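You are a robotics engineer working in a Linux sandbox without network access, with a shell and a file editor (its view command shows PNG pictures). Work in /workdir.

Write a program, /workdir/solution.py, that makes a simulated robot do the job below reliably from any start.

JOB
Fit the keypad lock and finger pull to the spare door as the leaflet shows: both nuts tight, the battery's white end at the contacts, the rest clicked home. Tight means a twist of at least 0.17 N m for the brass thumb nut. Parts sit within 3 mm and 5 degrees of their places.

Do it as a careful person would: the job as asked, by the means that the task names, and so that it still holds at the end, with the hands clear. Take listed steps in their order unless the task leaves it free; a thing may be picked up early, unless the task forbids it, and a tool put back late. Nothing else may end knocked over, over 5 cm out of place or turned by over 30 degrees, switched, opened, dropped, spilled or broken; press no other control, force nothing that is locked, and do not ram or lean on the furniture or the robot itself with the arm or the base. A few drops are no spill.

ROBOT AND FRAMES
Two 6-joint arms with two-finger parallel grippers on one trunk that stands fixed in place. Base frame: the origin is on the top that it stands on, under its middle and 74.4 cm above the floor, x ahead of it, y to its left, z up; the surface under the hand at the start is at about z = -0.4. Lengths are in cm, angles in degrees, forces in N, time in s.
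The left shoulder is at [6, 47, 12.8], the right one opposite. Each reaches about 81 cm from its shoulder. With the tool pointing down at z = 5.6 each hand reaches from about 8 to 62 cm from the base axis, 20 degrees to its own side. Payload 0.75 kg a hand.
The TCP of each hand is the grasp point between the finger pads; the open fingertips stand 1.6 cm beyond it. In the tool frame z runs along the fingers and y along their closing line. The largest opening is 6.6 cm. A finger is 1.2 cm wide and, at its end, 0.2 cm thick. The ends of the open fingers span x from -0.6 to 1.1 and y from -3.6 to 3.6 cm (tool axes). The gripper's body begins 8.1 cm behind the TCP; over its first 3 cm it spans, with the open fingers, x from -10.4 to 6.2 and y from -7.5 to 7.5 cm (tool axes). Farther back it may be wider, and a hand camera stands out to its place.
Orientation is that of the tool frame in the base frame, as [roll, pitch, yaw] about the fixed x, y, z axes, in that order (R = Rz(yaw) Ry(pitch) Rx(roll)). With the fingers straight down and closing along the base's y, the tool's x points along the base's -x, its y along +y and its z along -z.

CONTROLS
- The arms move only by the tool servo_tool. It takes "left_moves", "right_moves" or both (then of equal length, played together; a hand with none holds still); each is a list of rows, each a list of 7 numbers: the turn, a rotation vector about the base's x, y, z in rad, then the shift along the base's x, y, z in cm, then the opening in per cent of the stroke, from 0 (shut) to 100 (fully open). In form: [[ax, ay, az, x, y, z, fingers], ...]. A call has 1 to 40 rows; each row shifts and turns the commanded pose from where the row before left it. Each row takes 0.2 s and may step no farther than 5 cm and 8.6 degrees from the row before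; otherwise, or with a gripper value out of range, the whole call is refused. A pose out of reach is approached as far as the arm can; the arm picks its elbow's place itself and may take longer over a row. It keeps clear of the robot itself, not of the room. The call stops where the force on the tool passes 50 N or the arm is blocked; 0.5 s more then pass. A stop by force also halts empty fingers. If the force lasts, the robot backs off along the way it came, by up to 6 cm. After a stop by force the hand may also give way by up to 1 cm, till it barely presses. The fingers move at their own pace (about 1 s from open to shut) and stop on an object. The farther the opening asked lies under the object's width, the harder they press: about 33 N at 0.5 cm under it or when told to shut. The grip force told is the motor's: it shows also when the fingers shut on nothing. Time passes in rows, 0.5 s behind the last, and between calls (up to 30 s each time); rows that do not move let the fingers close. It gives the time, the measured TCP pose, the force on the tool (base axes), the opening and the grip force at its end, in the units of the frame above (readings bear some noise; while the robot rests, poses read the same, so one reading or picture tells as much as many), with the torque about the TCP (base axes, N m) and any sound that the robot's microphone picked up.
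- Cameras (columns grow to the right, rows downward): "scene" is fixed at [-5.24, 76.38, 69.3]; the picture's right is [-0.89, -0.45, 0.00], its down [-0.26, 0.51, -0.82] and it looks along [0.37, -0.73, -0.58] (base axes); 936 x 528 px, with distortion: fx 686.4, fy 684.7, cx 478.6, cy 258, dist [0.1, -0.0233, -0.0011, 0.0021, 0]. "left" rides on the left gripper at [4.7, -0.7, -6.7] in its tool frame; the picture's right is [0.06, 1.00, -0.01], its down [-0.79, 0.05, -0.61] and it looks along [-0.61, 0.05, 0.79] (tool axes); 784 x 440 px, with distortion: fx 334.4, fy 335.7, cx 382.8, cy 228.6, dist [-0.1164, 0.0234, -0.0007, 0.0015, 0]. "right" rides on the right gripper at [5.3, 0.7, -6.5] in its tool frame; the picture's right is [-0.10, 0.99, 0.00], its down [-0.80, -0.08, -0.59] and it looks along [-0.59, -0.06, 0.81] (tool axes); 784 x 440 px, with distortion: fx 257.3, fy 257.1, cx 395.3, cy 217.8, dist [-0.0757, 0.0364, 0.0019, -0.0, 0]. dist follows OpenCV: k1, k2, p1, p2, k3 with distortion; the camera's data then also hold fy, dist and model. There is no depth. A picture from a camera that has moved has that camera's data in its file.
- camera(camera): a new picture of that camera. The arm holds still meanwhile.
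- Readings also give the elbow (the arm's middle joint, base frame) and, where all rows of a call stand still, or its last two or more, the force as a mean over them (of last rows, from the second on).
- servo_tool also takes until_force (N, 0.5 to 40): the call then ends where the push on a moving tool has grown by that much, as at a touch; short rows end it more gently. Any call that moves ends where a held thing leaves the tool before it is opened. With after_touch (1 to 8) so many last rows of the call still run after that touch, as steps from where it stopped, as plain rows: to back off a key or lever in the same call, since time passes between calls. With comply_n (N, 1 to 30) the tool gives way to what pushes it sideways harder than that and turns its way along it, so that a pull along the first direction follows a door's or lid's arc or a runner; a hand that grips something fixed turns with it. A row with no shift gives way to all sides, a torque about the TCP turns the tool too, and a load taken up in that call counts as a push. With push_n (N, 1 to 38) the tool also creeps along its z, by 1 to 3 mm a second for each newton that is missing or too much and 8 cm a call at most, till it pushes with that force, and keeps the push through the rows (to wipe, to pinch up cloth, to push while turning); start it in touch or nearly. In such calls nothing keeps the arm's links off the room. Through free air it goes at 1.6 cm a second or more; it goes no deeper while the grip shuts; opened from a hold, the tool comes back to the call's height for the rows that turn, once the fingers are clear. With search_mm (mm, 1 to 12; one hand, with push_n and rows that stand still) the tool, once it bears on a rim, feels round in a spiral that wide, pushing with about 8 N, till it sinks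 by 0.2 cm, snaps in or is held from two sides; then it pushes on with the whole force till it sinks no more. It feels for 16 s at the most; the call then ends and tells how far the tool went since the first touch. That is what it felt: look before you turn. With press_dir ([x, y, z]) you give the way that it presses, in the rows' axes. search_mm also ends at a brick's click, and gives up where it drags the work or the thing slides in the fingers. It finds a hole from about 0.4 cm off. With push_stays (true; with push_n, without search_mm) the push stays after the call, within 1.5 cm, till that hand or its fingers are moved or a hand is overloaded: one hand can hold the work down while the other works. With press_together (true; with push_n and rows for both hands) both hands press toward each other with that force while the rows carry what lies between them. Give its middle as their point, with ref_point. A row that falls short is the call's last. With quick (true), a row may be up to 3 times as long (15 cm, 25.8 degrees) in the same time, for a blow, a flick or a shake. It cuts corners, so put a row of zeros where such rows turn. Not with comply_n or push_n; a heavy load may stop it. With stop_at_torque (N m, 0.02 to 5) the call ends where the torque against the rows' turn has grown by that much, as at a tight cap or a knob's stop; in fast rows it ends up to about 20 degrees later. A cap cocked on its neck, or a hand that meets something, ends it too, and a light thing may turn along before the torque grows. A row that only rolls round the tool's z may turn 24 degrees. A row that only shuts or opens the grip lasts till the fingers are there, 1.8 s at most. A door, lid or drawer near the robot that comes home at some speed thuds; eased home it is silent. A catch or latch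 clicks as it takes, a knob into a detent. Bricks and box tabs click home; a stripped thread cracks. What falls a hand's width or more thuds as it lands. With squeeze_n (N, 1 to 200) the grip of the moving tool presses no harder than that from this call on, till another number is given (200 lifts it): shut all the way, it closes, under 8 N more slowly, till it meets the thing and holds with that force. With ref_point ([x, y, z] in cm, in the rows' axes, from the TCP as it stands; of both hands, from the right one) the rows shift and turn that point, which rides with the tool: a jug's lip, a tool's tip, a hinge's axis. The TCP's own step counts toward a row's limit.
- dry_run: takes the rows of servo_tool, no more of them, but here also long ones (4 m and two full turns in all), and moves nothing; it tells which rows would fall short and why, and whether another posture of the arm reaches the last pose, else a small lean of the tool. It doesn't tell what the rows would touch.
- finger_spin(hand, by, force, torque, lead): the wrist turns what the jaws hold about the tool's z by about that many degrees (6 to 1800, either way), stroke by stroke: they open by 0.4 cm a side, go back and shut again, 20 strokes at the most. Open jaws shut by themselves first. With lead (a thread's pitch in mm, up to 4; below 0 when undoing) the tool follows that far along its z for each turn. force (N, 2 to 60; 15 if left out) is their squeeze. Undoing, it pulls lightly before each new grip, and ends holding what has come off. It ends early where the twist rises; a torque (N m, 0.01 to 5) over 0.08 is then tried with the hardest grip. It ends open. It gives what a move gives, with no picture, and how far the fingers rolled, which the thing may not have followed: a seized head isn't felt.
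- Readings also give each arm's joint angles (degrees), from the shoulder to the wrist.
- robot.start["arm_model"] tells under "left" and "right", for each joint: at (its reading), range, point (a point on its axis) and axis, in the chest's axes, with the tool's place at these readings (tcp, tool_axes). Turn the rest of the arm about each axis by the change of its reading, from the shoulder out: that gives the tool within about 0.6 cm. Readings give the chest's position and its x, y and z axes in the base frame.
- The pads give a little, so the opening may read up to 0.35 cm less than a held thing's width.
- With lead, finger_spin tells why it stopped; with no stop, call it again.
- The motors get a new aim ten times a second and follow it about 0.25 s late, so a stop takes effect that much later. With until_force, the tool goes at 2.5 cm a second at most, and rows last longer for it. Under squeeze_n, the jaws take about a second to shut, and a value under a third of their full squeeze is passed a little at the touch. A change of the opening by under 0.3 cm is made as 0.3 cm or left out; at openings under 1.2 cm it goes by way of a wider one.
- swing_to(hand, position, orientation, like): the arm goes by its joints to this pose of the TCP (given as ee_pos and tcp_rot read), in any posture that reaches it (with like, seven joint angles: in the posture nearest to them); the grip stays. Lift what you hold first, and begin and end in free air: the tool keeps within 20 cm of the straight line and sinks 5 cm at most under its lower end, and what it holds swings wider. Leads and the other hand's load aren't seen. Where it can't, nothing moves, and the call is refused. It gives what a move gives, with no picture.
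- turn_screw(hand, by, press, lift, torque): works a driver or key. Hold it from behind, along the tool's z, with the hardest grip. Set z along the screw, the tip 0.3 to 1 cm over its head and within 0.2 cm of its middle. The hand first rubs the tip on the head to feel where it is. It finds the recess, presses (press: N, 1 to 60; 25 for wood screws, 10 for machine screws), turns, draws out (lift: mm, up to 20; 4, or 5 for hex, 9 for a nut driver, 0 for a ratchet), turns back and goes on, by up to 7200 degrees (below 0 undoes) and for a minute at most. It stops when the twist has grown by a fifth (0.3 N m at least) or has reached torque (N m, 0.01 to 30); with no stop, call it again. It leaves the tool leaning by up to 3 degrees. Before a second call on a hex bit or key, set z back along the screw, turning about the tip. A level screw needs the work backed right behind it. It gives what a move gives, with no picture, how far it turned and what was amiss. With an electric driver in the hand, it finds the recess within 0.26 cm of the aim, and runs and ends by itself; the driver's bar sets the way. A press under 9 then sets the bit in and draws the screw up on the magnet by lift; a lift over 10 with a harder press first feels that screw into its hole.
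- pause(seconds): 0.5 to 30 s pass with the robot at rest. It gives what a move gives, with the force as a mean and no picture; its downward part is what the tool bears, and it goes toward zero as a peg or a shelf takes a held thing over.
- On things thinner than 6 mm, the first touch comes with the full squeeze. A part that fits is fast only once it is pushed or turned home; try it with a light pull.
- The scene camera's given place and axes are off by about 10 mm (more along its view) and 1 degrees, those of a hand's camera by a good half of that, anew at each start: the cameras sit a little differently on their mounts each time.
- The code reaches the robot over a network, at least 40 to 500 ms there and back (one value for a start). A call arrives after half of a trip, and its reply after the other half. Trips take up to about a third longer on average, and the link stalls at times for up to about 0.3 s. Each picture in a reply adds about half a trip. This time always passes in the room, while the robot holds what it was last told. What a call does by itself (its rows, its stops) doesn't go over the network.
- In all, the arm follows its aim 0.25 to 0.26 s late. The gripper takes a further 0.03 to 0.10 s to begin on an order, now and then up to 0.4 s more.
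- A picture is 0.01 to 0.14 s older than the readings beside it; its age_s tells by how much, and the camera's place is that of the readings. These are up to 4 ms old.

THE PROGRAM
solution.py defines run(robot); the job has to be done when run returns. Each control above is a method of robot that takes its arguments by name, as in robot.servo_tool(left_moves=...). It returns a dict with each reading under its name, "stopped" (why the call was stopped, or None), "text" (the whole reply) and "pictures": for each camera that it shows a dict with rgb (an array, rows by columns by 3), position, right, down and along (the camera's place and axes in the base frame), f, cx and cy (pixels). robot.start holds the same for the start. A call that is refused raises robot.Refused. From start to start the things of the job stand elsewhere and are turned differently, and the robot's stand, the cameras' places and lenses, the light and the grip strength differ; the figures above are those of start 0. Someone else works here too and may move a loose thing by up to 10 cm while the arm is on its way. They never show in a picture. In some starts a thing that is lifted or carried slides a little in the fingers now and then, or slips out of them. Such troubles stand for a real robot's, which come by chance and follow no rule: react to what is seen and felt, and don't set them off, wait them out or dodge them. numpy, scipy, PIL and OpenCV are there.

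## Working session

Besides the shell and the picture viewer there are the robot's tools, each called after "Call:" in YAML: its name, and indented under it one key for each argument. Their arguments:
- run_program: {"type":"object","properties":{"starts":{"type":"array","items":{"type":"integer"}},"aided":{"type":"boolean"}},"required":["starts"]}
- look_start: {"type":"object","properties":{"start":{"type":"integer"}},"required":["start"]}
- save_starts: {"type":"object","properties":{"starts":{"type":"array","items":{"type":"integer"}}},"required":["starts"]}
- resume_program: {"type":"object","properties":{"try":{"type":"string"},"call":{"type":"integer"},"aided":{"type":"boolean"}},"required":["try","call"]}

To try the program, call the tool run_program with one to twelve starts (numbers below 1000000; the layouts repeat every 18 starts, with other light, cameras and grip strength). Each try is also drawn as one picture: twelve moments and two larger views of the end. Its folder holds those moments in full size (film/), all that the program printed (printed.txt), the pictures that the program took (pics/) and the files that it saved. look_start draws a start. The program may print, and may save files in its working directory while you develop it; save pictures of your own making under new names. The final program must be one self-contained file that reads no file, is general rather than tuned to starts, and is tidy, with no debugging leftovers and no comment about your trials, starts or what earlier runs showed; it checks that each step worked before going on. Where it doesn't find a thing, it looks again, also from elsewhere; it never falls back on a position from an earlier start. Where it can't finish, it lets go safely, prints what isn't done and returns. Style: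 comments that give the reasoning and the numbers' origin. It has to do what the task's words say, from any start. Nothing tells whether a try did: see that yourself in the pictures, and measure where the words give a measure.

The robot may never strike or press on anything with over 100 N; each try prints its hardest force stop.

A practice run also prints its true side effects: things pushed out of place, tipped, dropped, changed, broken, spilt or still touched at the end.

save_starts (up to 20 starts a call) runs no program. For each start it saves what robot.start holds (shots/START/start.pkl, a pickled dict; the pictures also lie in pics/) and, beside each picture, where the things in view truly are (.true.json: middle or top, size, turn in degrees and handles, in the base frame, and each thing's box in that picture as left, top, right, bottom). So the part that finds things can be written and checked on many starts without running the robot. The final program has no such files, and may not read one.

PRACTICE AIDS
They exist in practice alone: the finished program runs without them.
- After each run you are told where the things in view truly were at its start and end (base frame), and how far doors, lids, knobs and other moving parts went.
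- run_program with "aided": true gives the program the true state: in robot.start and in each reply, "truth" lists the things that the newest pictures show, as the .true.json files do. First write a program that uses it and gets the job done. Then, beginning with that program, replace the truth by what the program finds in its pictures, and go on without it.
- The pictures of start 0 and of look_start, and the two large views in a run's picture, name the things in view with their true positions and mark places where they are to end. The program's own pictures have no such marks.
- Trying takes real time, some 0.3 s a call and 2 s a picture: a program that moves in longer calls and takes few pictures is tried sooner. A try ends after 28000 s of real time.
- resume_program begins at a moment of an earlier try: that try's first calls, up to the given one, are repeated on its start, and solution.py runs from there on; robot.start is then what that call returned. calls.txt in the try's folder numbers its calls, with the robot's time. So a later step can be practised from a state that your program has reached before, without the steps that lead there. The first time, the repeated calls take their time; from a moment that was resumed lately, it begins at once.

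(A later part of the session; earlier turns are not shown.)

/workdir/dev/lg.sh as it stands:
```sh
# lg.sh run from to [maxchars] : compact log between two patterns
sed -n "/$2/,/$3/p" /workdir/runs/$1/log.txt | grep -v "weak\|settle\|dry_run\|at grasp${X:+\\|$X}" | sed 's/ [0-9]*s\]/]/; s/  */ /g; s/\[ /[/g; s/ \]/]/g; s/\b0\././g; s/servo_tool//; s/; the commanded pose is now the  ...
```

```bash
cd /workdir && ls runs | tail -10 && W=170 bash dev/lg.sh 035_start90 "== thumb nut" zzz 7000
```

```text
034_start87
034_start96
035_start84
035_start90
035_start91
035_start93
035_start94
035_start95
035_start97
035_start98
[271] == thumb nut
[272] fetch thumb nut left True [33.9 27.31 -.35] [.11 -.11 2.03] r[. . -45.]
[276] again thumb nut [(61, .88), (61, .88)]
[281] hover 57 .83 [. .01 .05] r[.3 . .]
[285] hover 57 .83 [-.03 .02 .06] r[.2 .1 .]
[289] shut 2.38 [-.05 -.05 -.03] r[. .1 -.3] [.54 -1.37 2.73]
[291] grip 51 1.00 change [-.04 .01 .03] r[.3 1.3 .]
[298] grip 44 .86 change [-.01 . .01] r[. .1 .]
[302] grip 49 .96 change [-. . .01] r[-.1 -.2 .]
[302] above [-.02 .07] [-.09 .12 1.65] r[-.4 -.4 .1] [.32 -1.46 2.04]
[310] grip 47 .92 change [-.08 .01 -.06] r[-.8 2.2 .]
[310] down [-.17 .1 .82] r[1.9 1.1 -.1] [-2.11 1.84 11.31] truth-est [-.78 .04 -.14] yaw -.0 tilt 0
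[313] >  {} stopped in row 4 (left hand): the held thing left the tool
[314] SLIP thumb nut 2.38 .00 [26.64 6.18 10.54]
[314] !! the thumb nut has slipped
[318] == thumb nut
[330] search thumb nut [26.64 6.18 4.32] [(96, 0), (95, 0), (87, 180), (55, 180), (41, 107), (33, 18)]
[330] found [27.42 6.89 5.02] truth-est [-.82 .11 -.02] yaw -.0 tilt 0
[331] fetch thumb nut left True [27.42 6.89 5.02] [.13 -.08 2.03] r[. . -30.]
[335] again thumb nut [(62, .9), (62, .9)]
[340] hover 58 .84 [-.07 .04 .14] r[.1 .1 .]
[343] hover 60 .87 [-.02 -. .06] r[.1 .1 .]
[347] shut 2.38 [.03 -. .12] r[-.2 -. -.2] [-.45 -.21 2.12]
[349] grip 45 .88 change [-.03 .01 .07] r[-.7 1.2 .]
[351] >  {} stopped in row 1 (left hand): the held thing left the tool
[352] SLIP thumb nut 2.38 .00 [27.22 7.42 6.62]
[352] !! the thumb nut has slipped
[356] == thumb nut
[369] search thumb nut [27.22 7.42 4.42] [(97, 0), (95, 0), (86, 180), (55, 45), (49, 90), (46, 90)]
[369] found [27.45 6.91 5.02] truth-est [-.85 .09 -.02] yaw -.0 tilt 0
[370] fetch thumb nut left True [27.45 6.91 5.02] [.14 -.04 2.03] r[. . -15.]
[374] again thumb nut [(66, .96), (66, .96)]
[378] hover 56 .81 [-.06 -. .12] r[.1 .1 .]
[382] shut 2.38 [-.12 .01 .08] r[.3 -.1 -.] [-.4 .26 1.09]
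[384] grip 44 .88 change [.01 .01 .02] r[.7 1.3 -.]
[386] >  {} stopped in row 3 (left hand): the held thing left the tool
[387] SLIP thumb nut 2.38 .00 [27.07 7.32 7.49]
[387] !! the thumb nut has slipped
[391] == thumb nut
[404] search thumb nut [27.07 7.32 4.43] [(94, 0), (83, 180), (54, 44), (42, 90), (41, 90), (39, 90)]
[404] found [27.41 6.92 5.] truth-est [-.81 .08 -.] yaw .0 tilt 0
[405] fetch thumb nut left True [27.41 6.92 5.] [-.13 -.08 2.03] r[-. -. -150.]
[409] again thumb nut [(67, .97), (67, .97)]
[415] hover 55 .80 [.04 .02 .1] r[-. . -.]
[419] shut 2.38 [.01 -.02 .03] r[.1 .1 .1] [-.47 -.74 2.97]
[421] grip 47 .92 change [-.02 .01 .03] r[-1.2 -.4 -.]
[422] >  {} stopped in row 6 (left hand): the held thing left the tool
[423] SLIP thumb nut 2.38 .00 [27.37 7.28 6.51]
[423] !! the thumb nut has slipped
[424] >  {} stopped in row 1 (left hand): the held thing left the tool
[427] == thumb nut
[439] search thumb nut [27.37 7.28 4.39] [(96, 0), (94, 0), (86, 180), (43, 96), (43, 90), (41, 90)]
[439] found [27.42 6.91 5.01] truth-est [-.82 .09 -.01] yaw .0 tilt 0
[440] fetch thumb nut left True [27.42 6.91 5.01] [.15 . 2.03] r[. . .]
[444] again thumb nut [(65, .94), (65, .94)]
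[448] hover 61 .88 [-.04 .04 .09] r[.1 .1 -.]
[451] hover 60 .87 [-.05 -. .05] r[. .1 .]
[455] shut 2.38 [-.06 -.02 .04] r[.1 .2 -.1] [-.08 -1.45 2.04]
[457] grip 47 .94 change [. .02 -.02] r[-.3 1.1 -.]
[459] SLIP thumb nut 2.38 .00 [27.16 7.3 6.52]
[459] !! the thumb nut has slipped
[460] >  {} stopped in row 1 (left hand): the held thing left the tool
[463] == thumb nut
[476] search thumb nut [27.16 7.3 4.45] [(95, 0), (79, 180), (55, 44), (44, 70), (39, 90), (38, 108)]
[476] found [27.38 6.94 5.01] truth-est [-.78 .06 -.01] yaw -.0 tilt 0
[477] fetch thumb nut left True [27.38 6.94 5.01] [-.14 -.04 2.03] r[-. -. -165.]
[482] again thumb nut [(60, .87), (60, .87), (60, .87), (19, .35)]
[487] hover 55 .80 [.03 . .07] r[. . .]
[491] shut 2.34 [.08 . .08] r[. .2 .1] [-.23 -.45 1.6]
[493] grip 48 .98 change [-.01 . -.] r[.2 .2 .]
[495] >  {} stopped in row 3 (left hand): the held thing left the tool
[496] SLIP thumb nut 2.34 .00 [27.15 7.43 7.66]
[496] !! the thumb nut has slipped
[500] == thumb nut
[512] search thumb nut [27.15 7.43 4.4] [(95, 0), (94, 0), (86, 180), (49, 96), (47, 95), (46, 108)]
[512] found [27.38 6.93 5.02] truth-est [-.78 .07 -.02] yaw .0 tilt 0
[513] fetch thumb nut left True [27.38 6.93 5.02] [.14 .04 2.03] r[. . 15.]
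[517] again thumb nut [(62, .9), (62, .9)]
[521] hover 63 .91 [-.04 -.02 .06] r[-.1 .1 -.]
[525] hover 61 .88 [-.02 -.01 .05] r[-. .1 .]
[530] hover 61 .88 [-.02 .01 .] r[-.1 .1 .]
[534] shut 2.34 [-.02 -. .08] r[-. -.2 -.] [-.14 -.54 2.12]
[536] grip 49 .96 change [. .01 .] r[.5 .7 -.]
[538] >  {} stopped in row 3 (left hand): the held thing left the tool
[539] SLIP thumb nut 2.34 .00 [27.21 7.35 7.39]
[539] !! the thumb nut has slipped
[543] == thumb nut
[556] search thumb nut [27.21 7.35 4.45] [(94, 0), (93, 0), (83, 180), (54, 44), (46, 90), (44, 109)]
[556] found [27.36 6.96 5.04] truth-est [-.76 .04 -.04] yaw -.0 tilt 0
[557] fetch thumb nut left True [27.36 6.96 5.04] [-.15 . 2.03] r[. . 180.]
[561] again thumb nut [(62, .9), (62, .9)]
[566] hover 59 .86 [.04 -.03 .06] r[-.1 -. .]
[570] shut 2.38 [.03 -.02 .09] r[.1 .1 .] [-.39 -1.16 1.79]
[572] grip 48 .94 change [.01 . -.04] r[.4 -.1 .]
[574] >  {} stopped in row 3 (left hand): the held thing left the tool
[575] SLIP thumb nut 2.38 .00 [27.05 7.44 7.58]
[575] !! the thumb nut has slipped
[579] == thumb nut
[591] search thumb nut [27.05 7.44 4.42] [(94, 0), (83, 180), (51, 50), (50, 97), (47, 96), (47, 90)]
[591] found [27.38 6.94 5.02] truth-est [-.78 .06 -.02] yaw -.0 tilt 0
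[592] fetch thumb nut left True [27.38 6.94 5.02] [.13 .07 2.03] r[. . 30.]
[596] again thumb nut [(64, .93), (64, .93)]
[601] hover 62 .90 [-.06 -.02 .02] r[-.1 . .]
[605] shut 2.38 [-.07 -. .04] r[.1 -.1 .1] [-.33 -.83 1.63]
[607] grip 47 .94 change [.01 .01 -.03] r[.5 .4 -.]
[609] >  {} stopped in row 3 (left hand): the held thing left the tool
[610] SLIP thumb nut 2.38 .00 [27.46 7.44 7.56]
[610] !! the thumb nut has slipped
[614] == thumb nut
[627] search thumb nut [27.46 7.44 4.44] [(97, 0), (96, 0), (82, 180), (57, 98), (54, 44), (49, 95)]
[627] found [27.39 6.93 5.02] truth-est [-.79 .07 -.02] yaw -.0 tilt 0
[628] fetch thumb nut left True [27.39 6.93 5.02] [-.14 .04 2.03] r[. . 165.]
[633] again thumb nut [(61, .88), (61, .88)]
[638] hover 62 .90 [.06 -.04 .03] r[.1 . .]
[642] shut 2.34 [.01 -.01 .03] r[.1 -. .3] [.22 -1.82 2.21]
[644] grip 47 .94 change [-. . -.03] r[.9 -.6 .]
[646] >  {} stopped in row 4 (left hand): the held thing left the tool
[647] SLIP thumb nut 2.34 .00 [27.06 7.4 7.94]
[647] !! the thumb nut has slipped
[651] == thumb nut
[663] search thumb nut [27.06 7.4 4.42] [(96, 0), (86, 180), (46, 90), (45, 90), (41, 96), (41, 90)]
[663] found [27.37 6.91 5.05] truth-est [-.77 .09 -.05] yaw .0 tilt 0
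[664] fetch thumb nut left True [27.37 6.91 5.05] [-.13 .07 2.03] r[. . 150.]
[669] again thumb nut [(59, .86), (59, .86), (59,
```

```bash
cd /workdir && cat src/h_job.py 2>/dev/null || ls dev dev/src
```

```text
# ------------------------------------------------------------------------------------------
# The job, in the leaflet's order.
# ------------------------------------------------------------------------------------------


class Seat(NamedTuple):
    """Where a part goes. Heights are those of the part above its final place."""
    parent: Spot
    local: np.ndarray  # the part's final pose on the parent
    mouth: float  # the height at which a part that is off to one side is stopped
    clear: float  # the height from which it is free to move sideways
    rest: float = 0  # the height down to which the fingers can bring it
    thumb: tuple = None  # if it clicks home: a point on it where a fingertip may press

    @property
    def pose(self):
        return self.parent.pose @ self.local


PLAY = 0.08  # about half of what the lead-ins of the kit's parts take up
# The aims of successive tries, round where the seat is seen.
NUDGES = 0.13 * np.array([(0, 0), (0, 0), (1, 0), (-1, 0), (0, 1), (0, -1), (0, 0), (2, 0), (-2, 0)])
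PUSHES = (10, 17, 24, 30, 35, 40)  # N; a catch takes 32 at most, and the arm stops at 50
SWING = 38 * DEG  # to each side; farther round, a finger meets the spindle or the contacts
TIGHT = 0.17  # N m, as the job asks


class Job(Hands):
    def __init__(self, robot):
        super().__init__(robot)
        self.stand_home = None  # where the key's stand belongs, while it is away from there
        self.tried = []  # the tool's poses in the grasps so far; a new try should differ

    def attempt(self, step, *arguments):
        """Does a step, and after a setback backs off and does it anew."""
        for tries in range(12):
            try:
                return step(*arguments)
            except Setback as setback:
                why = str(setback)
                print(f"Trying again: {why}.")
                LOG("  !!", why)  # dev
                self.back_off(keep=tries % 2 == 0)
        raise Impasse(why)

    def back_off(self, keep=False):
        """Lifts both hands clear. A part that is not to be kept in hand is set down on the door."""
        for arm in self.arms.values():
            try:
                arm.relax()
                if not arm.held and arm.width > arm.opening + 0.2:
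                    self.let_go(arm)
                arm.rise(min(arm.tool[2, 3] + 4, self.world.bench.pose[2, 3] + 18), 0.5)
                if arm.held and not keep:
                    self.put(arm, *self.relay(arm))
            except Setback as why:
                print(f"While backing off, {why}.")
                LOG("  !!! backing off", why)  # dev

    def choose(self, spot, goals):
        """The spot, arm and grasp to take a thing with, and whether they bring it to a goal."""
        room, choices = Room(self.world, [spot] + self.mates(spot.shape)), []
        in_stand = spot.shape is KEY and tilt_of(spot.pose) < 20 * DEG
        for arm, grasp in product(self.arms.values(), grasps(spot.shape, spot.pose)):
            cost = grasp_cost(room, arm.hand, spot.shape, spot.pose, grasp)
            if cost < np.inf:
                there = min(strain(arm.hand, at(z=4) @ T @ grasp.tool) for T in goals)
                direct = grasp.fits and there < np.inf
                detour = 20 if spot.parent is self.world.door else 7
                cost += there + grasp.cost if direct else detour
                tool = spot.pose @ grasp.tool
                cost += 3 * sum(miss(T, [1] * 3, 10 * DEG, tool) < 1 for T in self.tried)
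                if direct or not in_stand:
                    choices.append((cost, arm, grasp, direct))
        for _, arm, grasp, direct in sorted(choices, key=lambda choice: choice[0])[:60]:
            slide = self.slide_for(arm, spot, grasp)
            if slide is not None and arm.can_reach(spot.pose @ grasp.tool):
                return spot, arm, grasp, direct
        if not in_stand:
            self.lose(spot, "cannot be got from where it lies")
        # The key cannot stand by itself, so it changes hands together with its stand.
        return *self.choose(self.locate(STAND), [self.world.door.pose @ at(-12)])[:3], False

    def slide_for(self, arm, spot, grasp):
        """The way out from under the door; if need be, one that nudges other parts of the kit."""
        if spot.parent is self.world.door or spot.shape is KEY and tilt_of(spot.pose) < 1:
            return []
        for nudged in ([], self.loose(NUT, KNOB, BATTERY), self.loose(NUT, KNOB, BATTERY, COVER, PLATE)):
            room = Room(self.world, [spot] + self.mates(spot.shape) + nudged)
            slide = way_out(room, arm.hand, spot.shape, spot.pose, grasp)
            if slide is not None:
                return slide
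        return None

    def relay(self, arm, most=70 * DEG):
        """A free place for the held thing, at best on the door where both arms reach: (parent, pose)."""
        world, room, choices = self.world, Room(self.world), []
        lying = righted(arm.held, arm.grip, most)
        points = place(lying, shape_points(arm.held))
        around = np.vstack([points + np.c_[unit(points[:, :2]), np.full(len(points), 0.8)],
                            np.c_[disc(7), np.full(24, 0.8)],
                            off_floor(place(lying @ inv(arm.grip), hand_points(arm.width)) - 2 * UP, 0)])
        places = [(world.door, x, y) for x in (-14, -12, -10) for y in range(-16, 10, 2)]
        places += [(world.door, x, -10) for x in (-6, -3, 0)]
        places += [(world.bench, x, y * SIDE[arm.hand]) for x in (30, 35, 40) for y in range(24, 48, 4)]
        for (parent, x, y), turn in product(places, range(0, 360, 30)):
            local = at(x, y, 0, turn * DEG)
            T = parent.pose @ local @ lying
            cost = strain(arm.hand, at(z=3) @ T @ inv(arm.grip))
            cost += max(norm(T[:2, 3] - shoulder[:2]) for shoulder in SHOULDER.values()) / 2
            cost += 2 * T[0, 2] * (T[2, 2] < 0.5)  # a fallen thing's foot should point away
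            if cost < np.inf and place(local, points)[:, 0].min() > -16.5 + 2.5 * (T[2, 2] < 0.99):
                cost += 200 * max(0, 0.3 - room.gap(place(parent.pose @ local, around)))
                choices.append((cost, parent, T))
        return min(choices, key=lambda choice: choice[0])[1:] if choices else self.relay(arm, 0.8 * most)

    def fetch(self, shape, goals):
        """Ends with the thing lifted, in a hand that can bring it to one of these poses."""
        for arm in self.arms.values():
            if arm.held is shape and arm.fits:
                return arm
            if arm.held:
                self.put(arm, *self.relay(arm))
        for _ in range(8):
            spot, arm, grasp, arm.fits = self.choose(self.locate(shape), goals)
            LOG(" fetch", spot.shape.name, arm.hand, arm.fits, spot.pose[:3, 3], TW(grasp.tool @ DOWN))  # dev
            if self.pick_up(arm, spot, grasp):
                if arm.fits:
                    return arm
                self.put(arm, *self.relay(arm))
        raise Setback(f"the {shape.name} could not be brought within reach")

    def pick_up(self, arm, spot, grasp):
        """Lifts a thing. False if it turns out to lie otherwise, or was only dragged clear."""
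        world, shape, was = self.world, spot.shape, spot.pose
        self.make_way_for(arm)
        arm.opening = STROKE
        view = self.lookout(arm, was @ grasp.tool, 7 + 0.65 * radius_of(shape))
        spot = self.spot_again(view, spot)
        room = Room(world, [spot] + self.mates(shape))
        slide = self.slide_for(arm, spot, grasp)
        if (miss(was, [1.5] * 3, 15 * DEG, spot.pose) > 1 or slide is None
                or grasp_cost(room, arm.hand, shape, spot.pose, grasp)
                > grasp_cost(room, arm.hand, shape, was, grasp) + 3):
            return False
        self.tried.append(spot.pose @ grasp.tool)
        self.take(arm, spot, grasp)
        if shape is STAND and self.stand_home is None:
            self.stand_home = spot.level
        if slide and not self.draw_out(arm, spot, grasp, slide):
            return False
        arm.rise(arm.tool[2, 3] + 2, 0.5)
        return True

    def draw_out(self, arm, spot, grasp, slide):
        """Slides a thing over the bench. It is let go again if it sticks, or is only dragged."""
        start = arm.tool
        arm.send([arm.reading] + [forward(arm.hand, arm.joints(move @ start))[0] for move in slide])
        for twist in (6, -12, 6):  # the pull fills the gap under the door and may be wedged there
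            rest = (slide[-1] @ start - arm.tool)[:3, 3]
            if grasp.width and norm(rest) > 1.2 and norm(arm.force) < 28:
                arm.turn(UP * twist * DEG, 0.6 * unit(rest))
                LOG("   worked", rest, arm.force)  # dev
        LOG("   slid", len(slide) / 2, TW(inv(slide[-1] @ start) @ arm.tool), arm.force)  # dev
        gone, planned = (norm((end - start)[:3, 3]) for end in (arm.tool, slide[-1] @ start))
        if grasp.width and gone > planned - 1.2:
            return True
        dragged = arm.tool @ inv(start) @ spot.level
        lying = at(*dragged[:2, 3], spot.level[2, 3], yaw_of(dragged)) @ spot.tilt
        self.note(spot.shape, spot.parent, lying)
        arm.relax()
        self.let_go(arm, grasp.opening - arm.width)
        return False

    def fit(self, shape, seat):
        """Brings a part to its seat, presses it home if it clicks, and sees that it sits there."""
        LOG("==", shape.name)  # dev
        turns = np.arange(0, 359, shape.period / DEG) if shape.period else (0, 180, -25, 25, 155, 205)
        seats = [seat._replace(local=seat.local @ at(yaw=turn * DEG)) for turn in turns]
        arm = self.fetch(shape, [each.pose for each in seats])
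        seat = min(seats, key=lambda each: strain(arm.hand, at(z=4) @ each.pose @ inv(arm.grip))
                   + 3 * abs(each.local[0, 1]))
        self.world.heard = ""
        self.lower_into(arm, seat)
        if seat.thumb and not seat.rest:
            self.push_home(arm, arm.grip[:3, 3])
        arm.relax()
        self.let_go(arm)
        for presses in range(4):
            clicked = "snap" in self.world.heard
            spot = self.inspect(arm, shape, seat, clicked)
            # A part that is seen to be down after two full pushes is home, though no click was heard.
            if clicked or not seat.thumb or presses > 1 and spot.value[2] < spot.guess[2] + 0.1:
                return spot
            arm = self.attempt(self.press_on, spot.pose @ at(*seat.thumb))
            self.world.remove(self.fitted.pop())
        self.lose(spot)

    def lower_into(self, arm, seat):
        """Lowers the held part lightly, time and again, until it passes the mouth of its seat."""
        def offset():
            return (inv(seat.pose) @ arm.tool @ arm.grip)[:3, 3]

        def peck(aim):
            hover = seat.pose @ at(*aim, seat.clear + 0.45)
            turn = np.minimum(2 * DEG, np.array([1, 0.15, PLAY]) / radius_of(arm.held))

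            def miss_of(tool):
                return miss(hover, [PLAY, PLAY, 0.3], turn, tool @ arm.grip)

            for _ in range(3):
                arm.settle(hover @ inv(arm.grip), miss_of, 4)
                self.look(arm)
                if miss_of(arm.tool) < 1.4:
                    break
            above = offset()
            LOG("   above", aim, TW(inv(seat.pose) @ arm.tool @ arm.grip), arm.force)  # dev
            arm.sink(above[2] - seat.mouth, seat.mouth - seat.rest + 0.1)
            strays.append(np.clip(offset() - above, -0.15, 0.15)[:2])
            self.look(arm)
            LOG("   down", TW(inv(seat.pose) @ arm.tool @ arm.grip), arm.force, TRUTH(arm.held, arm.tool @ arm.grip))  # dev

        def lift():
            arm.relax()
            arm.shift([0, 0, seat.clear + 1.2 - offset()[2]], 0.3)

        self.travel(arm, at(z=seat.clear + 2.5) @ seat.pose @ inv(arm.grip))
        self.look(arm)
        # Going down, the hand strays about 0.7 mm from its shoulder; each try tells how far here.
        strays = [-0.07 * unit(place(inv(seat.pose), SHOULDER[arm.hand])[:2])]
        deep = seat.rest + 0.3 * (seat.mouth - seat.rest) + 0.15 * bool(seat.thumb)
        for tries, nudge in enumerate(NUDGES):
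            if tries % 4 == 1 and radius_of(arm.held) < 3:
                # A small part's distance from the camera is seen poorly. Set down beside the mouth,
                # it is at a known height, and so at a known place on its line of sight.
                peck([0, 0.7])
                sight = (arm.tool @ (arm.grip - self.world.mounts[arm.hand]))[:3, 3]
                error = sight / sight[2] * np.clip(seat.mouth - offset()[2], -0.4, 0.4)
                mend = at(*error @ arm.tool[:3, :3])
                arm.grip, arm.first_grip = mend @ arm.grip, mend @ arm.first_grip
                deep = seat.mouth - 0.24
                LOG("   gauge", error)  # dev
                lift()
            peck(nudge - np.mean(strays, axis=0))
            if "snap" in self.world.heard or offset()[2] < deep and norm(offset()[:2]) < 0.45:
                return
            lift()
        raise Setback(f"the {arm.held.name} does not go into its seat")

    def push_home(self, arm, point):
        """Presses ever harder on this point of the tool, until the catch is heard."""
        for force in PUSHES:
            if ("snap" in self.world.heard or norm(arm.force) > 41
                    or arm.press(point, [[0, 0, 4 - force]] + [[0, 0, -force]] * 4)):
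                break
        LOG("   pushed", arm.force, self.world.heard)  # dev

    def reach_onto(self, T, opening, swing=0):
        """Brings a hand's fingertips down to T, leaning outward only as far as its reach asks."""
        choices = []
        for arm, turn, lean in product(self.arms.values(), (0, np.pi), range(0, 15, 2)):
            axis = unit(np.cross(T[:3, 3] - SHOULDER[arm.hand], UP))
            tool = (pose(rot(axis * lean * DEG) @ T[:3, :3], T[:3, 3]) @ at(yaw=turn) @ DOWN
                    @ at(-PAD_X, 0, -TIP))
            cost = max(strain(arm.hand, tool @ at(z=-2.2, yaw=side * swing)) for side in (-1, 1))
            # A sagging arm has less length than the model, and settling needs a little to spare.
            farther = at(*0.5 * np.cross(UP, axis)) @ tool @ at(z=-2.2)
            cost += lean + 100 * (self.world.joints(arm.hand, farther) is None)
            choices.append((cost, arm, tool))
        _, arm, tool = min(choices, key=lambda choice: choice[0])
        self.make_way_for(arm)
        arm.set_fingers(opening)
        self.travel(arm, tool @ at(z=-4))
        hover = tool @ at(z=-2.2)
        arm.settle(hover, partial(miss, hover, [0.2, 0.15, 0.4], 2 * DEG), 5)
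        arm.shift(tool[:3, 2] * (inv(arm.tool) @ tool)[2, 3], 0.35)
        return arm, tool

    def press_on(self, T):
        arm, _ = self.reach_onto(at(z=-0.2) @ T, 0)
        self.push_home(arm, [TIP_X, 0, TIP])
        arm.relax()
        arm.rise(arm.tool[2, 3] + 4, 0.5)
        return arm

    def inspect(self, arm, shape, seat, clicked):
        """Measures a part on its seat from two sides. One that does not sit there is sought anew."""
        world = self.world
        expected = seat.pose @ at(z=seat.rest if shape is NUT else 0)
        spot = world.add(shape, seat.parent, expected, (0.1, 0.1, 0.2, 0.03))
        self.fitted.append(spot)
        self.make_way_for(arm)
        tool = at(*spot.pose[:2, 3], spot.pose[2, 3] + shape.face, yaw_of(arm.tool @ DOWN)) @ DOWN
        arm.opening = STROKE
        views = [self.lookout(arm, tool @ at(yaw=turn * DEG * SIDE[arm.hand]), distance)
                 for distance, turn in ((7, 0), (10, 45))]
        share = max(world.sight(view, spot).share for view in views)
        LOG("  seated", shape.name, share, spot.value - spot.guess, TRUTH(shape, spot.pose))  # dev
        if not clicked and (share < 0.6 or norm((spot.value - spot.guess)[:3]) > 0.5):
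            self.lose(self.fitted.pop())
        return spot

    def tighten(self, nut):
        """Runs a nut down in short strokes with a light grip, then draws it tight with a hard one."""
        opening = 4.2  # a finger that brushed the nut on the way back would undo the stroke
        tips = nut.parent.pose @ at(*nut.value[:2], Plate.TOP + 0.65)
        arm, tool = self.reach_onto(tips, opening, SWING)
        axis = arm.reading[:3, 2]  # one for all strokes, or the aim would come to lean
        frictions, back, stiff, tight = [], SWING, False, False
        for stroke in range(60):
            # The joints creep with every stroke, so the way back also brings the hand into line.
            drift = place(tool, [PAD_X, 0, 0]) - place(arm.tool, [PAD_X / 2, 0, 0])
            start = -back / 4 if stiff else -back
            arm.turn(axis * (start - yaw_of(inv(tool) @ arm.tool)), 0.25 * drift * (abs(drift) > 0.1))
            frictions.append(abs(arm.twist))
            arm.set_fingers(0, squeeze_n=200 if stiff else 16)
            if abs(arm.width - 2.4) > 0.3:  # a finger has caught on the spindle or the contacts
                back -= 7 * DEG
            elif stiff:
                stiff, tight = False, self.draw_tight(arm, axis, np.median(frictions))
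            else:
                arm.turn(axis * (SWING - yaw_of(inv(tool) @ arm.tool)), stop_at_torque=0.5)
                # The thread takes some 29 strokes; after that the pads may be slipping unfelt.
                stiff = arm.twist > np.median(frictions) + 0.08 or stroke > 31
            if stroke % 12 == 0 or stiff: LOG("   stroke", stroke, TW(inv(tool) @ arm.tool), arm.force, arm.width, arm.twist)  # dev
            if tight or back < 0:
                break
            arm.set_fingers(opening, squeeze_n=200)
        arm.set_fingers(opening, squeeze_n=200)
        self.let_go(arm, 0)
        if not tight:
            raise Setback("the thumb nut did not come tight")

    def draw_tight(self, arm, axis, friction):
        """Keeps the wrist wound up against the nut. True if that takes the torque that is asked.

        The pads creep, so part of the twist is gone by the time that it is read: each step winds
        up by as much as has proved needed to keep one and a half times the torque.
        """
        twists, wind = [0] * 6, TIGHT
        for step in range(40):
            arm.turn(axis * wind * 100 / STIFFNESS[5])
            twists.append(arm.twist - friction)
            wind = np.clip(wind + 0.4 * (1.5 * TIGHT - twists[-1]), 0.02, 0.6)
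            lasting = np.mean(twists[-6:])
            if lasting > TIGHT + 0.035 or step > 12 and lasting < 0.1:  # tight, or still turning
                break
        LOG("   twist", np.array(twists[6:]), friction, wind)  # dev
        return lasting > TIGHT + 0.035  # over twice the noise of that mean

    def return_stand(self):
        if self.stand_home is not None:
            LOG("== return stand")  # dev
            self.put(self.fetch(STAND, [self.stand_home]), self.world.bench, self.stand_home)
            self.stand_home = None

    def assemble(self):
        """Does the leaflet's steps, and yields after each."""
        self.attempt(self.survey)
        for shape in KIT:  # nothing is begun while a part is missing
            self.attempt(self.locate, shape)
        door = self.world.door
        fit = partial(self.attempt, self.fit)
        # The fingertips meet the door before the pull is down, so it is pressed in afterwards.
        yield fit(PULL, Seat(door, at(z=-1.55), 1.55, 1.55, 0.6, thumb=(0, 0, 0.45)))
        plate = fit(PLATE, Seat(door, at(0, Door.LOCK_Y), Door.STUD_TOP, Door.STUD_TOP))
        yield plate
        for x in (-Door.STUD_X, Door.STUD_X):
            # A nut drops over the stud's plain tip and rests on the thread, 0.6 cm up.
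            nut = fit(NUT, Seat(plate, at(x, 0, Plate.TOP), 1.2, 1.2, 0.6))
            yield self.attempt(self.tighten, nut)
        yield fit(BATTERY, Seat(plate, at(Plate.FRAME_X, 0, Plate.TOP), 0.6, 0.7, thumb=(0, 0, 1.75)))
        yield fit(COVER, Seat(plate, at(z=0.3), 0.7, 1.5, thumb=(-1, 0, Cover.TOP)))
        knob = fit(KNOB, Seat(plate, at(Plate.SPINDLE_X, 0, 3.35), 1.05, 1.05, thumb=(0, 0.6, 2.5)))
        yield knob
        yield fit(KEY, Seat(knob, at(z=1.45), 1.05, 1.2, thumb=(0, 0, 3.85)))
        yield self.attempt(self.return_stand)


STEPS = ("finger pull", "lock plate", "near nut", "far nut", "battery", "keypad cover", "knob", "key",
         "key stand back in its place")


def run(robot):
    job, done = Job(robot), 0
    try:
        for _ in job.assemble():
            done += 1
    except (Impasse, robot.Refused) as why:
        print(f"Stopping: {why}.")
        LOG("  !!!! stop", why)  # dev
    try:
        job.back_off()
        for arm in job.arms.values():
            job.park(arm)
    except (Setback, Impasse, robot.Refused) as why:
        print(f"The hands could not be parked: {why}.")
    undone = ", ".join(STEPS[done:])
    print(f"Not done: {undone}." if undone else "The lock and the pull are fitted.")
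```

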